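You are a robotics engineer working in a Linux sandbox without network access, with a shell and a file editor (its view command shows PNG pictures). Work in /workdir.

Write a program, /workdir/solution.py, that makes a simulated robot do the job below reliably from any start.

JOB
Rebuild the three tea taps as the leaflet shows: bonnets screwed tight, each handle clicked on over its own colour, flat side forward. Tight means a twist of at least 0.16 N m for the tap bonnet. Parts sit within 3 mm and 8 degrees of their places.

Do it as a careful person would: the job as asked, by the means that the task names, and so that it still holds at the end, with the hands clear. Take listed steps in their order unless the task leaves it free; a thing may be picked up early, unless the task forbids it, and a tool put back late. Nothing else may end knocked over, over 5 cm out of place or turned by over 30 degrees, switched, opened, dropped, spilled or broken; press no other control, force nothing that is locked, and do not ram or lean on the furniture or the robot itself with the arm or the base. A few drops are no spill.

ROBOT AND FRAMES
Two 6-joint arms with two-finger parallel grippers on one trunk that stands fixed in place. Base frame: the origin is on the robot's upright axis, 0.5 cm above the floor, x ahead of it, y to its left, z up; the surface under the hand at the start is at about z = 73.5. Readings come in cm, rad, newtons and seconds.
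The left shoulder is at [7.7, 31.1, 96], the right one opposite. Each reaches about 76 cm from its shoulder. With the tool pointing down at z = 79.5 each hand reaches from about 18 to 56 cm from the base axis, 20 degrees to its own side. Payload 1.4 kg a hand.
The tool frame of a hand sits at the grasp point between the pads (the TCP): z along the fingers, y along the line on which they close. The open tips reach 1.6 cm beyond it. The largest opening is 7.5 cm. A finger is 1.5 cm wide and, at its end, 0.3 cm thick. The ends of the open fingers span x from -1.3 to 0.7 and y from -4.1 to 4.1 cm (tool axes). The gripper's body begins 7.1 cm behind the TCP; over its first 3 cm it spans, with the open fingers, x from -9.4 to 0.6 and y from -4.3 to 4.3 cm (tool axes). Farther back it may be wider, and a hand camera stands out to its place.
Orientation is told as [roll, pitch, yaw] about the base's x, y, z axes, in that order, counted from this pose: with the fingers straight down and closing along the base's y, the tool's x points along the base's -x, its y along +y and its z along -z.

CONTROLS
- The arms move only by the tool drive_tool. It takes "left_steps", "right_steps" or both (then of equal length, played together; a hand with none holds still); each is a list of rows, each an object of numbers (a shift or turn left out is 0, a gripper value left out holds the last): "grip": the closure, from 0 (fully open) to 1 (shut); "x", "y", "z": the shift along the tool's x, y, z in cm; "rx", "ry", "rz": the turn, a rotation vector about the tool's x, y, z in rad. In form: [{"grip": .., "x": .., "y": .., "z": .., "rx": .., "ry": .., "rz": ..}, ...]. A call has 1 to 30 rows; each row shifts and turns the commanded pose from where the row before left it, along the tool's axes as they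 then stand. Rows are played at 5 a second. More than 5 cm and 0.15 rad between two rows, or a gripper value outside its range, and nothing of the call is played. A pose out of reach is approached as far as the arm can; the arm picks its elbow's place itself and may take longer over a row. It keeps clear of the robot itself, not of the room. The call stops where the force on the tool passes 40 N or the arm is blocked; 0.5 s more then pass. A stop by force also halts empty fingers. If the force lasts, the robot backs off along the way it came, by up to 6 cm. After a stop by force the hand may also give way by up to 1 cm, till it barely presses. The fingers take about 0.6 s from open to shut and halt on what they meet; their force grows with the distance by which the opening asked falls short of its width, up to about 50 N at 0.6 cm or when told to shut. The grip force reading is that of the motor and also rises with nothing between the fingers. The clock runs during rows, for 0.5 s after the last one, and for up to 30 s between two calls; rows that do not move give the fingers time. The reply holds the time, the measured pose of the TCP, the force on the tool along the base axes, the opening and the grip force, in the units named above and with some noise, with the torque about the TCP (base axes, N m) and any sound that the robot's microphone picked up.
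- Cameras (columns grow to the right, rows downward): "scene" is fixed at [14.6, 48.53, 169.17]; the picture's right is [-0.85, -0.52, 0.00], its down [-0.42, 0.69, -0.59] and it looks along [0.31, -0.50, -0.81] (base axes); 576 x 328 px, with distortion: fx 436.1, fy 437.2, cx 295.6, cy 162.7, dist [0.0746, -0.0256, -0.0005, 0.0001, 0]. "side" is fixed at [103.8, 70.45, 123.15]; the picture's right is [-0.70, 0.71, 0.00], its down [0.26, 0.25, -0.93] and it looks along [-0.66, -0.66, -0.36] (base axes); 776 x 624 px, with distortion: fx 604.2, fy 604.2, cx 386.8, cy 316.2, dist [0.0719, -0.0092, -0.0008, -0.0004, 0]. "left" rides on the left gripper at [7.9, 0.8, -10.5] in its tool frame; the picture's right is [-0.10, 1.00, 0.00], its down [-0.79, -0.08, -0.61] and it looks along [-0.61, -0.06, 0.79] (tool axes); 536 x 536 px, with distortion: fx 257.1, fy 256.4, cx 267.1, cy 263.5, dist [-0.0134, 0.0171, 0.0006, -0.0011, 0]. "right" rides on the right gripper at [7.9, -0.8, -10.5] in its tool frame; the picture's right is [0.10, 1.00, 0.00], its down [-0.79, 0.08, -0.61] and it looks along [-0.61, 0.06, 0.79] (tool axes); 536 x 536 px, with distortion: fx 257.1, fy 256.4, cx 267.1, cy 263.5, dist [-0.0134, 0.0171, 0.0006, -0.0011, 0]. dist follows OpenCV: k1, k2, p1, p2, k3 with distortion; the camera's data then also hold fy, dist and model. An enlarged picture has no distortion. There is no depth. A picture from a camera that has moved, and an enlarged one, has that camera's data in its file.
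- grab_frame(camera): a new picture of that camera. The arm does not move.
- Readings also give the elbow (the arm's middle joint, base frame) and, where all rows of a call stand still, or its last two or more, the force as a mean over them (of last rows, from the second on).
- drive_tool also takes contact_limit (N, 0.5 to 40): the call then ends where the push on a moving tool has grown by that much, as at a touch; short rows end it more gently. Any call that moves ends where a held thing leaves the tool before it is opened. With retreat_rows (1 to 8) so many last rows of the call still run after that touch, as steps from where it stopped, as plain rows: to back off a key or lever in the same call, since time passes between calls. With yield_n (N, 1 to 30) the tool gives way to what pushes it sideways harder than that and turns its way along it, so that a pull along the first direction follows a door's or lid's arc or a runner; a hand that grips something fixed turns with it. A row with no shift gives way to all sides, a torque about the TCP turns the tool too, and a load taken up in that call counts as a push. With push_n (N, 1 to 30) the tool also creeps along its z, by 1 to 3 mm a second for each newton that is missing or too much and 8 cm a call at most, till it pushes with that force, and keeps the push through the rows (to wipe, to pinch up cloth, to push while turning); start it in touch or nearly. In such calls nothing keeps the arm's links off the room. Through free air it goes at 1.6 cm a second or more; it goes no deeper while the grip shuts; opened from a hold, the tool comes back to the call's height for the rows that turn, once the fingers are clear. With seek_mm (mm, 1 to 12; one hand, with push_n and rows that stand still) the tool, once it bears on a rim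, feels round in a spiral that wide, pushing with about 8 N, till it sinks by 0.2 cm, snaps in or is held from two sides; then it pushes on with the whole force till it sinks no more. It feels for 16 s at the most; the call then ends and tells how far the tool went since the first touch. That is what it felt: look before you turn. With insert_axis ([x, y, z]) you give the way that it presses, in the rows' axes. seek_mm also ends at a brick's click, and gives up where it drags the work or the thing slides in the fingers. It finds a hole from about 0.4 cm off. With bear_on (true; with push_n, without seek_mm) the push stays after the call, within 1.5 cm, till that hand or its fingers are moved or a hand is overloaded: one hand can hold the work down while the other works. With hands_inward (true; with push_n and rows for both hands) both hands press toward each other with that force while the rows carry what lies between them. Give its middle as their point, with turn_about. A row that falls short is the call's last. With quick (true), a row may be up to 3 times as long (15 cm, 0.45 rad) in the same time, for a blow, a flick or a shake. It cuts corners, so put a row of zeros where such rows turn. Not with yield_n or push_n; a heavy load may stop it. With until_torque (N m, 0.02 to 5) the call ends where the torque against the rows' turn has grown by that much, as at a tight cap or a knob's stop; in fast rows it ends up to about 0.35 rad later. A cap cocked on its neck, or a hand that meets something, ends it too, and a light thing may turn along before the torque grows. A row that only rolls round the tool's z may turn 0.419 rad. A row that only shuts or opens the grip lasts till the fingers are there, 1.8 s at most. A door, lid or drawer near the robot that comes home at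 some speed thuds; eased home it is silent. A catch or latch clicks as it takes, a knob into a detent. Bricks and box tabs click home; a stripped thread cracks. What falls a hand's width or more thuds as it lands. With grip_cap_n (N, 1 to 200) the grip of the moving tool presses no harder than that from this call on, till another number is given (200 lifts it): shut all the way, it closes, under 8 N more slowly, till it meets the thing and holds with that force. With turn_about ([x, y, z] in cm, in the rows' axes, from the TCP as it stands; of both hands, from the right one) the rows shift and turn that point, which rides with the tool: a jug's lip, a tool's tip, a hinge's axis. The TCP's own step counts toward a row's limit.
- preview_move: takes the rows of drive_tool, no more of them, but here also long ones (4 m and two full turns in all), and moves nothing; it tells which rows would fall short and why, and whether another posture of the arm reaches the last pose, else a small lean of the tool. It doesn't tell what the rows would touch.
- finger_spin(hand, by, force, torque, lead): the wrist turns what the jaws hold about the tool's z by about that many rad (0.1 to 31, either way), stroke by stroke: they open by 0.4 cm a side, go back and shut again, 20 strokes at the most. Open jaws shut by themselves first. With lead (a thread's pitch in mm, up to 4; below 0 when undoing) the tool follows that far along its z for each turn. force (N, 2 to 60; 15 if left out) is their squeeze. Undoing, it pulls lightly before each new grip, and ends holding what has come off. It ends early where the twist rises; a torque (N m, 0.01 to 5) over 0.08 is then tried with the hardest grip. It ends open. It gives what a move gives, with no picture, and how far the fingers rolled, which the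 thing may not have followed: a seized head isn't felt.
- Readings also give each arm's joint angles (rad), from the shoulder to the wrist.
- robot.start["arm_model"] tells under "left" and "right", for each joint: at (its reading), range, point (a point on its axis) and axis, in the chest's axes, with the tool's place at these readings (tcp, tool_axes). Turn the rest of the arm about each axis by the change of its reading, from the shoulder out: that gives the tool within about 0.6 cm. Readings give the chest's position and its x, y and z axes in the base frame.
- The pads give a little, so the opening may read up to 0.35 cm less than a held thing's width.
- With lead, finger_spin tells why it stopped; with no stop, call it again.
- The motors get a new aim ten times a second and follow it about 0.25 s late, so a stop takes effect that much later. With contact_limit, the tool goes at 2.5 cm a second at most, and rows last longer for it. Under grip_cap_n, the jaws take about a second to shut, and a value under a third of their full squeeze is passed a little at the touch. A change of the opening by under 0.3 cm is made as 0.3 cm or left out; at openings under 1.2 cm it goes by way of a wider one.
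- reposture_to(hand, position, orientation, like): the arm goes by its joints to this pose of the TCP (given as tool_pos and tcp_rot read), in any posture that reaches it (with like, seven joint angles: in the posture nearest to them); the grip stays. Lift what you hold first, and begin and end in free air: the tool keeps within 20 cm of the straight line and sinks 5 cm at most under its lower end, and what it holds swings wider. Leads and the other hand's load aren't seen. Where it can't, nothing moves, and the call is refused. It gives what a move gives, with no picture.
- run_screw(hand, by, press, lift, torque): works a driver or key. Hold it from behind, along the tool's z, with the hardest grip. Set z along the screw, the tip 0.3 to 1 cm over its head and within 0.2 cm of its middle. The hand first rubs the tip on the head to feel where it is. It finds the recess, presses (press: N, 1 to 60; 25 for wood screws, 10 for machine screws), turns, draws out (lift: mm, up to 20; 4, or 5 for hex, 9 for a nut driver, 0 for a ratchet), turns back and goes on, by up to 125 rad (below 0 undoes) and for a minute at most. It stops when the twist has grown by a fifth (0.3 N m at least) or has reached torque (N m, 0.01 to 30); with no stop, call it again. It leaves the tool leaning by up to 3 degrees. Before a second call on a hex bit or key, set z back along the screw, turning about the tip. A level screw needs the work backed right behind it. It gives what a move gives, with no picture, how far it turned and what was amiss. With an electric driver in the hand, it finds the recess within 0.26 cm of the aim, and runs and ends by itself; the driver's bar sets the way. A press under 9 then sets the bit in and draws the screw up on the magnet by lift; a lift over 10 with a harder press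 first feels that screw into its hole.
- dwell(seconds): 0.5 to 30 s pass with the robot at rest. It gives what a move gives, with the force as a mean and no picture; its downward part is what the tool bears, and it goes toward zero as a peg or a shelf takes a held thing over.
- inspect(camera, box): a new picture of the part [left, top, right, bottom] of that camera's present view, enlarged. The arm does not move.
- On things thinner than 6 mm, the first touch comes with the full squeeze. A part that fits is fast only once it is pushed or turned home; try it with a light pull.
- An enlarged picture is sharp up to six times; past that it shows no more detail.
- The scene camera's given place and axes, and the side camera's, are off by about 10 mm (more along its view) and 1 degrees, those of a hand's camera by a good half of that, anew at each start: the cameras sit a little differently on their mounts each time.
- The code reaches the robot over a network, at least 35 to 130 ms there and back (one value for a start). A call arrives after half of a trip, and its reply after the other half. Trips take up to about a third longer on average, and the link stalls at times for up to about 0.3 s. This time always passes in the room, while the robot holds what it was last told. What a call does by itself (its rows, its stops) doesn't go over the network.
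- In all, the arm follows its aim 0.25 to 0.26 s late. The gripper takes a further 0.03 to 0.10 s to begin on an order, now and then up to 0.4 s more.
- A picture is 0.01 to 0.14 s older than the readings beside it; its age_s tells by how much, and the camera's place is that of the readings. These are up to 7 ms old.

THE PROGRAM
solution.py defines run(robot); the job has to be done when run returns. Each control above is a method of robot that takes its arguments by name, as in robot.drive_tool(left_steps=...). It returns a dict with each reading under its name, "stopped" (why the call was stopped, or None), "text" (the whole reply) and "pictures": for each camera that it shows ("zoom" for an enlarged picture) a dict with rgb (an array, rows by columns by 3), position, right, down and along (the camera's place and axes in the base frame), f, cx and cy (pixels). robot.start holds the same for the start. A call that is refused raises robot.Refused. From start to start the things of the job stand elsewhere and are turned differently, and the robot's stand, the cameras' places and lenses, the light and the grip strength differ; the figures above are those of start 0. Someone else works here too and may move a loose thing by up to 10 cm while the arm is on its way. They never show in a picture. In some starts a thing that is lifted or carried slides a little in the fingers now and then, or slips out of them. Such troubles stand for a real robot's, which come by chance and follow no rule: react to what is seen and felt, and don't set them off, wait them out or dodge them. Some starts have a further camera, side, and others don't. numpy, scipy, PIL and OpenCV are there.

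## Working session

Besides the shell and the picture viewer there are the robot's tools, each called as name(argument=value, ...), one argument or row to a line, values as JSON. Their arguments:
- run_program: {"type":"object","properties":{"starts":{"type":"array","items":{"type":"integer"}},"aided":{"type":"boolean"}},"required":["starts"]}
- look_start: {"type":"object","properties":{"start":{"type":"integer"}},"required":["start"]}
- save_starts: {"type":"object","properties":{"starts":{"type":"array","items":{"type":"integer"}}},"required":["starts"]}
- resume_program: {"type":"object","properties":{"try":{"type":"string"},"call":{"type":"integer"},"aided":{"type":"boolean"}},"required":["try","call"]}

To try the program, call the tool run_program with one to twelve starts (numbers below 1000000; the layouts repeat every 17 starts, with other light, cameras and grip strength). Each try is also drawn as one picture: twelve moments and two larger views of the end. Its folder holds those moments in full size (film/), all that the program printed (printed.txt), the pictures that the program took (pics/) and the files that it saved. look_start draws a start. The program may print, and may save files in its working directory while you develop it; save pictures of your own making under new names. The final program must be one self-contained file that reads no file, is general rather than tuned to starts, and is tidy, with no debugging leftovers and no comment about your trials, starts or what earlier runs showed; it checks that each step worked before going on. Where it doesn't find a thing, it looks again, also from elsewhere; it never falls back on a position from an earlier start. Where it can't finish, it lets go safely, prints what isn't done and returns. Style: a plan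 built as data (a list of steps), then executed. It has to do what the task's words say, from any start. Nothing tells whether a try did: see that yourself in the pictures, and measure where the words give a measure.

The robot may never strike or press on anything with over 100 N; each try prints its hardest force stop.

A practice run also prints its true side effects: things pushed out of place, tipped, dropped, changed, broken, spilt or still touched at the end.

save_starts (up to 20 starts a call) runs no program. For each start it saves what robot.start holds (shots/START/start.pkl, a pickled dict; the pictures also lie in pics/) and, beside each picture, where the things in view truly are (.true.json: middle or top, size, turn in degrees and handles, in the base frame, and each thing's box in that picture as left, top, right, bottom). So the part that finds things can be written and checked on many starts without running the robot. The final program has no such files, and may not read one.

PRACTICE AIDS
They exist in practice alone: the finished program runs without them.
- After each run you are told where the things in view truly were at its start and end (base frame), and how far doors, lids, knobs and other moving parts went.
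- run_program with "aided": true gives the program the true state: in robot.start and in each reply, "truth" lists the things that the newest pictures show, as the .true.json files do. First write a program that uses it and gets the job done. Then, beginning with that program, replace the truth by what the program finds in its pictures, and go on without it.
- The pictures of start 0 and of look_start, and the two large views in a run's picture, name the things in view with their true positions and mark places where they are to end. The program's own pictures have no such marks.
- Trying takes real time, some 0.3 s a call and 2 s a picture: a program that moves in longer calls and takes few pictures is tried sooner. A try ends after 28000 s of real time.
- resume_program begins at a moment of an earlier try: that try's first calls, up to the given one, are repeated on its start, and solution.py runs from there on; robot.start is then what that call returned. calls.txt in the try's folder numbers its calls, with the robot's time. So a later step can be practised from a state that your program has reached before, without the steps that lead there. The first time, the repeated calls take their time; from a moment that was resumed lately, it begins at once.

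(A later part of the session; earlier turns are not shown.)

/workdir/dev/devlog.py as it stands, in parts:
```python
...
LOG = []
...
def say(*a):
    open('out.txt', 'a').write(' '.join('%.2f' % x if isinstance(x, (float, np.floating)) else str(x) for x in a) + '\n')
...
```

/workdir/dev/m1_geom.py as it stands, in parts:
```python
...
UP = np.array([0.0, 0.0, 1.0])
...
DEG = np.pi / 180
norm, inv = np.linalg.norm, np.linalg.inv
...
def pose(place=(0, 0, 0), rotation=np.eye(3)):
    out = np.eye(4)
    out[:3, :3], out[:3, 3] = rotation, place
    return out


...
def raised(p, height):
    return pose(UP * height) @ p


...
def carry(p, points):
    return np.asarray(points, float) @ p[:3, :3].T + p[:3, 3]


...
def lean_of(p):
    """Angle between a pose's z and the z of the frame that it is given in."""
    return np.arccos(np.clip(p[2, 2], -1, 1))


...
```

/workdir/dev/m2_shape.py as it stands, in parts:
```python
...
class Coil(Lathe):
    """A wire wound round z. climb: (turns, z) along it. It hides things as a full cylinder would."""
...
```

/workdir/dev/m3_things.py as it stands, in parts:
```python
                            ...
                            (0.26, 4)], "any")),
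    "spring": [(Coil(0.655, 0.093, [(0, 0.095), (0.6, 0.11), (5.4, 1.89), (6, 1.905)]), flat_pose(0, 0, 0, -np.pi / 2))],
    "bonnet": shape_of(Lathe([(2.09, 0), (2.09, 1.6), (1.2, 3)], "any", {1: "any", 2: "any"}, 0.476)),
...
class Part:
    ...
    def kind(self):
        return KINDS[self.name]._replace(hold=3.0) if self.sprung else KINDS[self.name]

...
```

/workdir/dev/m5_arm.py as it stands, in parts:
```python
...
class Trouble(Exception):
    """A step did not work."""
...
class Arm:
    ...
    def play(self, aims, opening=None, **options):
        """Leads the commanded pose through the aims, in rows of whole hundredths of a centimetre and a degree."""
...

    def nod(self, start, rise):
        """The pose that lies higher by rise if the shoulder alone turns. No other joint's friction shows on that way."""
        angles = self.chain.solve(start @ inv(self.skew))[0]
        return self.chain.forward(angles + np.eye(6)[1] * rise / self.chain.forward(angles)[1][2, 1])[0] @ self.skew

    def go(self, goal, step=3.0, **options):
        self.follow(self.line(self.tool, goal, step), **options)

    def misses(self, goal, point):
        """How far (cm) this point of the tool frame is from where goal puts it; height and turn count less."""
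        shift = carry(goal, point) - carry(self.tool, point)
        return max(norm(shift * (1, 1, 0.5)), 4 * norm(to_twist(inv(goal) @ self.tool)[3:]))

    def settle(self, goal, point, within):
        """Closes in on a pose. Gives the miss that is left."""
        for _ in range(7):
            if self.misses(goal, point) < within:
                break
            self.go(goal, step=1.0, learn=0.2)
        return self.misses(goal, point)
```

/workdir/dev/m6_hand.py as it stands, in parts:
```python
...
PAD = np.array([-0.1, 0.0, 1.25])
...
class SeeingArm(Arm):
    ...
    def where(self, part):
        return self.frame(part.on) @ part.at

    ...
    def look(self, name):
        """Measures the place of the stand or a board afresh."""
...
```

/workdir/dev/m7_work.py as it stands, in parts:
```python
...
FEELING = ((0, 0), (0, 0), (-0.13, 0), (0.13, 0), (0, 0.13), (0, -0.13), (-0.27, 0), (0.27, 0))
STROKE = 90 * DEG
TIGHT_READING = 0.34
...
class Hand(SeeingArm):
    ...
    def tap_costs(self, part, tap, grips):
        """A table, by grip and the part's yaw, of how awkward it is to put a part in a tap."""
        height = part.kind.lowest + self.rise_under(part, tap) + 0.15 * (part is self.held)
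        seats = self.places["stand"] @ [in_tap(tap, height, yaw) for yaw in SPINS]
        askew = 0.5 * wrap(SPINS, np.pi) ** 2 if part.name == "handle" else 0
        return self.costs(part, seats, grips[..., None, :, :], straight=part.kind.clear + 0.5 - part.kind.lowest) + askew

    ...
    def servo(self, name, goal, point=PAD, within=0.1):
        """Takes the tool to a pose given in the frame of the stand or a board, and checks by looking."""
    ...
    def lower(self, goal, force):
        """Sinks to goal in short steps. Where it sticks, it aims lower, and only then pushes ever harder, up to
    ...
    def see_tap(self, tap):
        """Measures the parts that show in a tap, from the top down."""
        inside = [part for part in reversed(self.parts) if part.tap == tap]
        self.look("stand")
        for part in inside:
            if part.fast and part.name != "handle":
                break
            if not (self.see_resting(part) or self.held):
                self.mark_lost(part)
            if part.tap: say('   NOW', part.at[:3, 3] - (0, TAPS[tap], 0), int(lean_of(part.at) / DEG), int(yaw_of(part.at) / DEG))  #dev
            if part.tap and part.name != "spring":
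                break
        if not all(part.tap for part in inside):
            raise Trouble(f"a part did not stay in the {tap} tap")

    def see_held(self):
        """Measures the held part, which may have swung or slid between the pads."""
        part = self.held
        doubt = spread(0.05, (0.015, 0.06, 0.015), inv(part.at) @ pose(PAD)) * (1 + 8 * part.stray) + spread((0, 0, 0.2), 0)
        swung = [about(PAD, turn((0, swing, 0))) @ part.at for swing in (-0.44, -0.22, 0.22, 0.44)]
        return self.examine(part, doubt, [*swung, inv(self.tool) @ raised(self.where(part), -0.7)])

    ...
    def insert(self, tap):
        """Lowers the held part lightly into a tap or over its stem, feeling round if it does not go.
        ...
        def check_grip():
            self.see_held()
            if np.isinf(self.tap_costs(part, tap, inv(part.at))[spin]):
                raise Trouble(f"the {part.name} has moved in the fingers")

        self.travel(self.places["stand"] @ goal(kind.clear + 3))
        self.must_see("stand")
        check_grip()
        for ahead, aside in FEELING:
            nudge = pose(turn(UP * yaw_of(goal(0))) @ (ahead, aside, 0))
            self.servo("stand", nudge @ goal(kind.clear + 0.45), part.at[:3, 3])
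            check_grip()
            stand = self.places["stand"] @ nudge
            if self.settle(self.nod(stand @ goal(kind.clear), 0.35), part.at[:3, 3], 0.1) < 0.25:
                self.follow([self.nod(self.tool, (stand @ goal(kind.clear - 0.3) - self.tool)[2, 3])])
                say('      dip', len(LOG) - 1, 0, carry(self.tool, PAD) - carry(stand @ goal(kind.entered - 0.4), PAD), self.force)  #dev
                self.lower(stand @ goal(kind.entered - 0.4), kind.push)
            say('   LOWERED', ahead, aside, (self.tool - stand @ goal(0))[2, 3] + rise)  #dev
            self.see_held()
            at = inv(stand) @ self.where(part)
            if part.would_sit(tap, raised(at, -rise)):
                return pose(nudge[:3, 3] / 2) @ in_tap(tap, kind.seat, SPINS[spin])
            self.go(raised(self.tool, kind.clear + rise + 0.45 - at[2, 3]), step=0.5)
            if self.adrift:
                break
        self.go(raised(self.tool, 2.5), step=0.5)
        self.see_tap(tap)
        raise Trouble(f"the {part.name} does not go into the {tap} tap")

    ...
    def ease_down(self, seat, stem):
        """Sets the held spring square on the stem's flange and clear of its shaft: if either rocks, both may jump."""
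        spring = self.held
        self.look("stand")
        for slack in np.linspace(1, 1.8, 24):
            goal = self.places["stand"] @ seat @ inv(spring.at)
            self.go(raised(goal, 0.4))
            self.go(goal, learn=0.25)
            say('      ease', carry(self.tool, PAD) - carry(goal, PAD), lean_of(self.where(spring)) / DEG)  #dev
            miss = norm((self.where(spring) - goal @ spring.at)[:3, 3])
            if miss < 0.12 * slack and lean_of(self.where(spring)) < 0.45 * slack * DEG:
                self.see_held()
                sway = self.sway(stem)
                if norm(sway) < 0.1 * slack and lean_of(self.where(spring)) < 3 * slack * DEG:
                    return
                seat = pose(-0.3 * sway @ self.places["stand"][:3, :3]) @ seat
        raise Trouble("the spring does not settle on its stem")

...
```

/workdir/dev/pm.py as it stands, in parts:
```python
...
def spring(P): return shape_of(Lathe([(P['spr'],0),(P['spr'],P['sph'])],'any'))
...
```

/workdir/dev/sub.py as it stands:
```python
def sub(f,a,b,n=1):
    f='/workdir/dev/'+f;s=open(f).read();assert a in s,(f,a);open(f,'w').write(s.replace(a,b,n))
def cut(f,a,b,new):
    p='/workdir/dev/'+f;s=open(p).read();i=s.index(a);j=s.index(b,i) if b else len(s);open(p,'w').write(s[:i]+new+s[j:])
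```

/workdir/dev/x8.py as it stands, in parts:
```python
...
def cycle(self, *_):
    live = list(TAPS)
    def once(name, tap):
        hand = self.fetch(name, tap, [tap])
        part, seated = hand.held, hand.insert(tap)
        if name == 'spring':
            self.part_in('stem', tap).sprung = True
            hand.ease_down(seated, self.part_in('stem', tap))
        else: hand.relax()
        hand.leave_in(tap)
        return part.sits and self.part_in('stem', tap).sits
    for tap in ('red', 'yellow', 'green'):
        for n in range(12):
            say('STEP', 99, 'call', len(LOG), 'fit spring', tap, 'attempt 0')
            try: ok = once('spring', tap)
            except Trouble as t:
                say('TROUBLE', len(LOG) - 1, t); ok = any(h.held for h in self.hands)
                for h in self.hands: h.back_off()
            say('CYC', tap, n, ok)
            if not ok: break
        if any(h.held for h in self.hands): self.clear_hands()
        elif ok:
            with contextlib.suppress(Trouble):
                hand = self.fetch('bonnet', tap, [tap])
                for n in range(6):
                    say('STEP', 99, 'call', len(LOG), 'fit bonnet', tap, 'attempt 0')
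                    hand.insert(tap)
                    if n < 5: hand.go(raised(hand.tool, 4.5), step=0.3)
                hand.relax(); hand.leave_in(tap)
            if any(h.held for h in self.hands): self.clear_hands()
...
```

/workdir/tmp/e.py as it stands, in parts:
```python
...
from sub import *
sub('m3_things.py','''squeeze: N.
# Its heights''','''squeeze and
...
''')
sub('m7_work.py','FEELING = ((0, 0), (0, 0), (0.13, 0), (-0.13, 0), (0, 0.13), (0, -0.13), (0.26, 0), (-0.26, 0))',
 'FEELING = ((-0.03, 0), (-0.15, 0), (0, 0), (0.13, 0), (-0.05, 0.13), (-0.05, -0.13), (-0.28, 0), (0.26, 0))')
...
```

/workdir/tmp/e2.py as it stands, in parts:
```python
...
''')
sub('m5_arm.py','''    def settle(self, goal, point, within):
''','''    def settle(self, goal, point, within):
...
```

```bash
cd /workdir && cp -r dev tmp/dev_before_steer && python3 - <<'EOF'
import sys; sys.path.insert(0,'dev')
from sub import *
cut('m5_arm.py','    def nod(self','    def go(self','')
s=open('dev/m5_arm.py').read().rstrip('\n')
s+='''

    def steer(self, goal, point, within):
        """Sinks to goal in short steps, each of which also makes up for most of this point's miss to the side.
        It stops where the tool sticks or skids. Tells whether it got there."""
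        lag = 0
        for _ in range(12 + int(4 * (self.tool - goal)[2, 3])):
            here = carry(self.tool, point)
            miss = carry(goal, point) - here
            say('      steer', len(LOG) - 1, 0, -miss, self.force, lag)  #dev
            if miss[2] > -0.07 and norm(miss[:2]) < within:
                return True
            if lag > 0.6 or norm(miss[:2]) > 0.5:
                break
            step = np.clip(-miss[2], 0, 0.25)
            self.play([pose(miss * (0.65, 0.65, 0) - UP * step) @ self.aim])
            lag = max(0.9 * lag + step - (here - carry(self.tool, point))[2], 0)
        return False
'''
open('dev/m5_arm.py','w').write(s)
sub('m5_arm.py','''        """Closes in on a pose. Gives the miss that is left."""
''','''        """Closes in on a pose."""
''')
sub('m5_arm.py','''            self.go(goal, step=1.0, learn=0.2)
        return self.misses(goal, point)
''','''            self.go(goal, step=1.0, learn=0.2)
''')
cut('m7_work.py','            self.servo("stand", nudge @ goal(kind.clear + 0.45)',"            say('   LOWERED'",'''            self.servo("stand", nudge @ goal(kind.clear + RUN_UP), part.at[:3, 3], 0.15)
            self.go(self.places["stand"] @ nudge @ goal(kind.clear + RUN_UP - 0.5), step=0.3)
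            self.look("stand")
            check_grip()
            stand = self.places["stand"] @ nudge
            self.steer(stand @ goal(kind.clear + 0.15), part.at[:3, 3], 0.06)
            self.steer(stand @ goal(kind.entered - 0.15), part.at[:3, 3], 0.5)
            if kind.push:
                self.lower(stand @ goal(kind.entered - 0.4), kind.push)
''')
sub('m7_work.py','kind.clear + rise + 0.45 - at[2, 3]','kind.clear + rise + RUN_UP - at[2, 3]')
sub('m7_work.py','STROKE = 90','RUN_UP = 1.4\nSTROKE = 90')
sub('m7_work.py','straight=part.kind.clear + 0.5 - part.kind.lowest','straight=part.kind.clear + 0.9 - part.kind.lowest')
cut('m7_work.py','''        self.look("stand")
        for slack in np.linspace(1, 1.8, 24)''','        raise Trouble("the spring does not settle','''        for slack in np.linspace(1, 2, 10):
            self.look("stand")
            goal = self.places["stand"] @ seat @ inv(spring.at)
            down = self.steer(goal, carry(spring.at, spring.middle), 0.05 * slack)
            say('      ease', carry(self.tool, PAD) - carry(goal, PAD), lean_of(self.where(spring)) / DEG, down)  #dev
            self.see_held()
            sway = self.sway(stem)
            if down and norm(sway) < 0.1 * slack and lean_of(self.where(spring)) < 1.5 * slack * DEG:
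                return
            seat = pose(-0.3 * sway @ self.places["stand"][:3, :3]) @ seat
            for height in (1.7, 1.2):
                self.go(raised(self.places["stand"] @ seat @ inv(spring.at), height), step=0.3, learn=0.25)
''')
sub('m3_things.py','Coil(0.655, 0.093, [(0, 0.095), (0.6, 0.11), (5.4, 1.89), (6, 1.905)])','Coil(0.657, 0.093, [(0, 0.095), (0.6, 0.11), (5.4, 1.896), (6, 1.911)])')
EOF
cat dev/rel3.py dev/entry2.py dev/spr.py; ls runs | tail -30; df -h . | tail -1
```

```text
"""rel3.py GLOB..: rattle (yaw change) at spring releases"""
import sys;sys.path.insert(0,'/workdir/dev')
from v import *
import pickle
R=[]
for d in sorted(sum([glob.glob('/workdir/runs/'+g) for g in sys.argv[1:]],[])):
    L=log(d.split('/')[-1]);TR=lambda k:(L[k].get('truth') or L[k].get('r',{}).get('truth') or [])
    for i in range(10,len(L)-4):
        e,p=L[i],L[i-1]
        if e['kind']=='move' and p['kind']=='pic' and 1.3<p['w']<1.6 and e['r'][e['side']+'_grip_width']>2 and any(n=='spring' and on==e['side'] for n,on,*_ in p['parts']):
            pad=carry(p['read']@p['skew'],(-.1,0,1.25))
            def tr(k,n):
                X=[t for t in TR(k) if n in t['name'] and norm((pad-t['centre'])*(1,1,.5))<2.5];return X[0] if X else None
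            a,b,c,f=tr(i-1,'spring'),tr(i-1,'stem'),tr(i+2,'spring'),tr(i+2,'stem')
            if not(a and b): continue
            at=[a_ for n,on,a_,_ in p['parts'] if on==e['side']][0];bel=inv(p['places']['stand'])@p['read']@p['skew']@at
            fl=not(c and f) or f['tilt']>10
            w=lambda x:abs((x+180)%360-180)
            M=[m for m in L[i-12:i] if m['kind']=='move']
            R.append(dict(run=d[-12:],i=i,fling=fl,ys=99 if fl else w(c['yaw']-a['yaw']),yt=99 if fl else w(f['yaw']-b['yaw']),gap=a['centre'][2]-b['centre'][2]+.3,drop=np.nan if fl else a['centre'][2]-c['centre'][2],ecc=norm(np.subtract(a['centre'],b['centre'])[:2]),ts=a['tilt'],tt=b['tilt'],z=bel[2,3],w=p['w'],dq=(M[-1]['aim']-M[-1]['read'])[2,3] if M else np.nan))
pickle.dump(R,open('/workdir/tmp/rel3.pkl','wb'))
print(len(R),sum(r['fling'] for r in R))
def tab(key,f=lambda x:round(x,1),R=R):
    print(key)
    for v in sorted({f(r[key]) for r in R if r[key]==r[key]}):
        G=[r for r in R if f(r[key])==v];y=np.array([r['ys'] for r in G])
        print('  %5.2f n %3d fling %2d  yaw>=3 %.2f  >=8 %.2f'%(v,len(G),sum(r['fling'] for r in G),(y>=3).mean(),(y>=8).mean()))
tab('tt');U=[r for r in R if r['tt']<2]
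for k in('gap','drop','ecc','ts','z'): tab(k,R=U)
for r in U:
    if r['fling']: print({k:(round(float(v),2) if not isinstance(v,str) else v) for k,v in r.items()})
"""entry2.py GLOB..: lateral errors (radial, tangential) at entry, all kinds"""
import sys;sys.path.insert(0,'/workdir/dev')
from v import *
import re,collections
R=collections.defaultdict(list)
for d in sorted(sum([glob.glob('/workdir/runs/'+g) for g in sys.argv[1:]],[])):
    L=log(d.split('/')[-1]);T=open(d+'/out.txt').read().split('\n');name=None;seq=[]
    TR=lambda k:(L[k].get('truth') or L[k].get('r',{}).get('truth') or [])
    PL=np.array([t['centre'] for k in range(len(L)) for t in TR(k) if 'plug' in t['name'] and t['tilt']<2 and 79.5<t['centre'][2]<83 and k>330])
    if not len(PL): continue
    for l in T:
        m=re.match(r' +examine (\d+) (\w+) (left|right)',l)
        if m: name,pic,seq=m[2],int(m[1]),[]
        m=re.match(r' +(?:lower|dip) (\d+) \d+ \[(.*?)\]',l)
        if m: seq.append((int(m[1]),np.array(m[2].split(),float)))
        if 'LOWERED' in l and len(seq)>1:
            e=L[pic];i=seq[0][0]
            at=[p[2] for p in L[i+len(seq)]['parts'] if p[1]==e['side']][0] if 'parts' in L[i+len(seq)] else None
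            P=lambda k:carry(L[k]['read']@L[i]['skew'],(-.1,0,1.25))
            pad=P(i-1);rad=pad-(6,30*(1 if e['side']=='left' else -1),0);Ry=turn(np.array([0,0,1.])*np.arctan2(rad[1],rad[0]))
            def tr(k,n):
                X=[t for t in TR(k) if n in t['name'] and norm((pad-t['centre'])*(1,1,.3))<3.5]
                return np.array(X[0]['centre']) if X else np.full(3,np.nan)
            ax=np.median(PL[norm((PL-pad)[:,:2],axis=1)<3],0) if name in('plug','stem') else tr(i-1,'stem')
            b0=seq[0][1]-(P(i)-P(i-1));nud=np.r_[np.array(l.split()[1:3],float),0]
            R[name].append(dict(run=d[-12:],i=i,b=[b0@Ry+nud]+[s@Ry+nud for _,s in seq[:3]],t=[(tr(k,name)-ax)@Ry for k in (i-1,i,i+1)],ok=float(l.split()[-1])<KINDS[name].entered+(2.4 if name=='stem' else .3)))
            seq=[]
np.set_printoptions(precision=2,suppress=True,linewidth=200)
for name,G in R.items():
  print(name,len(G),'stuck',sum(not r['ok'] for r in G))
  for k in range(3): B=np.array([r['b'][k] for r in G]);X=np.array([r['t'][k] for r in G]);print(k,'believed',B.mean(0),B.std(0),'true',np.nanmean(X,0),np.nanstd(X,0),'diff',np.nanmean(X-B,0)[:2],np.nanstd(X-B,0)[:2])
  for r in G:
    if not r['ok'] and name!='spring': print('  ',r['run'],r['i'],'b',*r['b'][:2],'t',*r['t'][:2])
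"""spr.py GLOB..: error of the held spring's estimate, from the pick and from the pictures"""
import sys;sys.path.insert(0,'/workdir/dev')
from v import *
import pickle
np.set_printoptions(precision=3,suppress=True,linewidth=200)
R=[]
for d in sorted(sum([glob.glob('/workdir/runs/'+g) for g in sys.argv[1:]],[])):
    L=log(d.split('/')[-1]);TR=lambda k:(L[k].get('truth') or L[k].get('r',{}).get('truth') or [])
    PL=np.array([t['centre'] for k in range(330,len(L)) for t in TR(k) if ('plug' in t['name'] or 'stem' in t['name'] or 'bonnet' in t['name']) and t['tilt']<1 and 79.5<t['centre'][2]<85.6])
    if not len(PL): continue
    z0=[t['centre'][2] for k in range(20) for t in TR(k) if 'plug' in t['name']][0]-2.2
    for idx in (6,7,8):
        P=[(i,e) for i,e in enumerate(L) if e['kind']=='pic' and e['parts'][idx][1]==e['side']]
        if not P: continue
        at0=P[0][1]['parts'][idx][2];E=[];first=None
        for (i,e),(j,f) in zip(P,P[1:]):
            if j>P[0][0]+70: break
            if not(e['fits'] and e['fits'][0][0]=='stand' and j==i+1): continue
            tool=f['read']@f['skew'];st=f['places']['stand'];c=carry(tool@f['parts'][idx][2],(0,0,1));loc=carry(inv(st),c)
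            if loc[2]>15.3: continue
            X=[t for t in TR(i) if 'spring' in t['name'] and norm(c-t['centre'])<2.5]
            if not X or X[0]['tilt']>2: break
            first=first or (j,f)
            near=PL[norm((PL-X[0]['centre'])[:,:2],axis=1)<0.6]
            if not len(near): continue
            ax=np.r_[near[:,:2].mean(0),z0];bax=carry(st,(0,round(loc[1]/9.5)*9.5,0));Ry=turn(UP*yaw_of(tool)) if 0 else turn(UP*np.arctan2(*(c-(tool@f['mount'])[:3,3])[1::-1]))
            E.append([((X[0]['centre']-ax)-(carry(tool@a,(0,0,1))-bax))@Ry for a in (at0,first[1]['parts'][idx][2])])
        if E: R.append(dict(run=d[-12:],idx=idx,pics=[i for i,e in P if e['zoom']][:2],at0=at0,at1=first[1]['parts'][idx][2],E=np.mean(E,0),n=len(E),Rt=Ry.T@tool[:3,:3]))
pickle.dump(R,open('/workdir/tmp/spr.pkl','wb'))
E=np.array([r['E'] for r in R]);print(len(E))
for k in range(2): print(E[:,k].mean(0),E[:,k].std(0))
for w in (.2,.35,.5,.7): print(w,((1-w)*E[:,0]+w*E[:,1]).std(0))
print(np.corrcoef(E[:,1,0],E[:,1,2])[0,1])
031_start317
031_start318
031_start319
031_start320
031_start321
031_start322
031_start323
032_start324
032_start325
032_start326
032_start327
032_start328
032_start329
032_start330
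032_start331
032_start332
032_start333
032_start334
032_start335
033_start326
034_start332
035_start324
036_start324
037_start324
037_start327
037_start329
037_start332
038_start324
038_start327
038_start332
/dev/vda        252G   21G   61G  26% /
```

```bash
cd /workdir && sed -i 's/for n in range(12):/for n in range(8):/; s/for n in range(6):/for n in range(2):/; s/if n < 5: hand.go/if n < 1: hand.go/' dev/x8.py && python3 dev/build.py x8.py
```

```text
(no output)
```

run_program(
  starts=[326,332],
  aided=true,
)

```text
start 326: the program ran to its end; ended at 1797 s after 1896 calls; force stops 0; side effects: none; picture: runs/039_start326/film.png
truly, at the start (base frame, cm): rubber seat plug middle [42.5, 34.7, 76.8], turned -90.0 degrees; white stem middle [48.5, 34.7, 77.4], turned -90.0 degrees; steel spring middle [54.5, 34.7, 76.8], turned -90.0 degrees; rubber seat plug middle [42.5, 29.2, 76.8], turned -90.0 degrees; white stem middle [48.5, 29.2, 77.4], turned -90.0 degrees; steel spring middle [54.5, 29.2, 76.8], turned -90.0 degrees; rubber seat plug middle [42.5, 23.7, 76.8], turned -90.0 degrees; white stem middle [48.5, 23.7, 77.4], turned -90.0 degrees; steel spring middle [54.5, 23.7, 76.8], turned -90.0 degrees; tap bonnet middle [55.1, -22.3, 76.9], turned -52.0 degrees; red tap handle middle [66.0, -20.8, 78.6], turned -52.0 degrees; tap bonnet middle [58.5, -26.6, 76.9], turned -52.0 degrees; yellow tap handle middle [69.3, -25.1, 78.6], turned -52.0 degrees; tap bonnet middle [61.9, -31.0, 76.9], turned -52.0 degrees; green tap handle middle [62.6, -16.5, 78.6], turned -52.0 degrees; kitchen roll middle [53.5, 54.5, 86.1], turned -83.0 degrees
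truly, at the end (base frame, cm): rubber seat plug middle [51.3, -5.7, 82.6], turned -155.0 degrees; white stem middle [51.3, -5.8, 85.2], turned -141.0 degrees; steel spring middle [54.5, 34.7, 76.8], turned -90.0 degrees; rubber seat plug middle [50.2, 3.7, 82.6], turned -130.0 degrees; white stem middle [50.1, 3.7, 85.2], turned -123.0 degrees; steel spring middle [51.3, -5.8, 84.9], turned -105.0 degrees; rubber seat plug middle [48.9, 13.1, 82.6], turned -113.0 degrees; white stem middle [49.0, 13.1, 85.2], turned -56.0 degrees; steel spring middle [49.0, 13.1, 84.9], turned -110.0 degrees; tap bonnet middle [49.0, 13.1, 85.5], turned -3.0 degrees; red tap handle middle [66.0, -20.8, 78.6], turned -52.0 degrees; tap bonnet middle [51.3, -5.7, 85.5], turned -27.0 degrees; yellow tap handle middle [69.3, -25.1, 78.6], turned -52.0 degrees; tap bonnet middle [61.9, -31.0, 76.9], turned -52.0 degrees; green tap handle middle [62.6, -16.5, 78.6], turned -52.0 degrees; blue drain board middle [48.5, 29.2, 75.2], turned -90.0 degrees

start 332: the program ran to its end; ended at 1687 s after 1794 calls; force stops 0; side effects: none; picture: runs/039_start332/film.png
truly, at the start (base frame, cm): rubber seat plug middle [39.2, 31.4, 75.5], turned -89.0 degrees; white stem middle [45.2, 31.6, 76.1], turned -89.0 degrees; steel spring middle [51.2, 31.7, 75.5], turned -89.0 degrees; rubber seat plug middle [39.3, 25.9, 75.5], turned -89.0 degrees; white stem middle [45.3, 26.1, 76.1], turned -89.0 degrees; steel spring middle [51.3, 26.2, 75.5], turned -89.0 degrees; rubber seat plug middle [39.5, 20.4, 75.5], turned -89.0 degrees; white stem middle [45.5, 20.6, 76.1], turned -89.0 degrees; steel spring middle [51.4, 20.7, 75.5], turned -89.0 degrees; tap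 bonnet middle [53.0, -23.0, 75.6], turned -96.0 degrees; red tap handle middle [61.8, -29.5, 77.3], turned -96.0 degrees; tap bonnet middle [52.4, -28.5, 75.6], turned -96.0 degrees; yellow tap handle middle [61.3, -35.0, 77.3], turned -96.0 degrees; tap bonnet middle [51.8, -34.0, 75.6], turned -96.0 degrees; green tap handle middle [62.4, -24.0, 77.3], turned -96.0 degrees; kitchen roll middle [57.8, 49.1, 84.8], turned -88.0 degrees
truly, at the end (base frame, cm): rubber seat plug middle [49.9, 8.2, 81.3], turned -106.0 degrees; white stem middle [48.9, 3.9, 74.5], turned 158.0 degrees; steel spring middle [50.6, -10.8, 83.4], turned -149.0 degrees; rubber seat plug middle [50.3, -1.3, 81.3], turned -88.0 degrees; white stem middle [50.3, -1.2, 83.9], turned -123.0 degrees; steel spring middle [50.3, -1.1, 83.6], turned -112.0 degrees; rubber seat plug middle [50.6, -10.7, 81.4], turned -113.0 degrees; white stem middle [56.0, -20.2, 74.4], turned -41.0 degrees; steel spring middle [49.7, 8.5, 83.3], turned -127.0 degrees; tap bonnet middle [50.3, -1.3, 84.2], turned -88.0 degrees; red tap handle middle [61.8, -29.5, 77.3], turned -96.0 degrees; tap bonnet middle [52.4, -28.5, 75.6], turned -96.0 degrees; yellow tap handle middle [61.3, -35.0, 77.3], turned -96.0 degrees; tap bonnet middle [51.8, -34.0, 75.6], turned -96.0 degrees; green tap handle middle [62.4, -24.0, 77.3], turned -96.0 degrees; blue drain board middle [45.3, 26.1, 73.9], turned -89.0 degrees
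```

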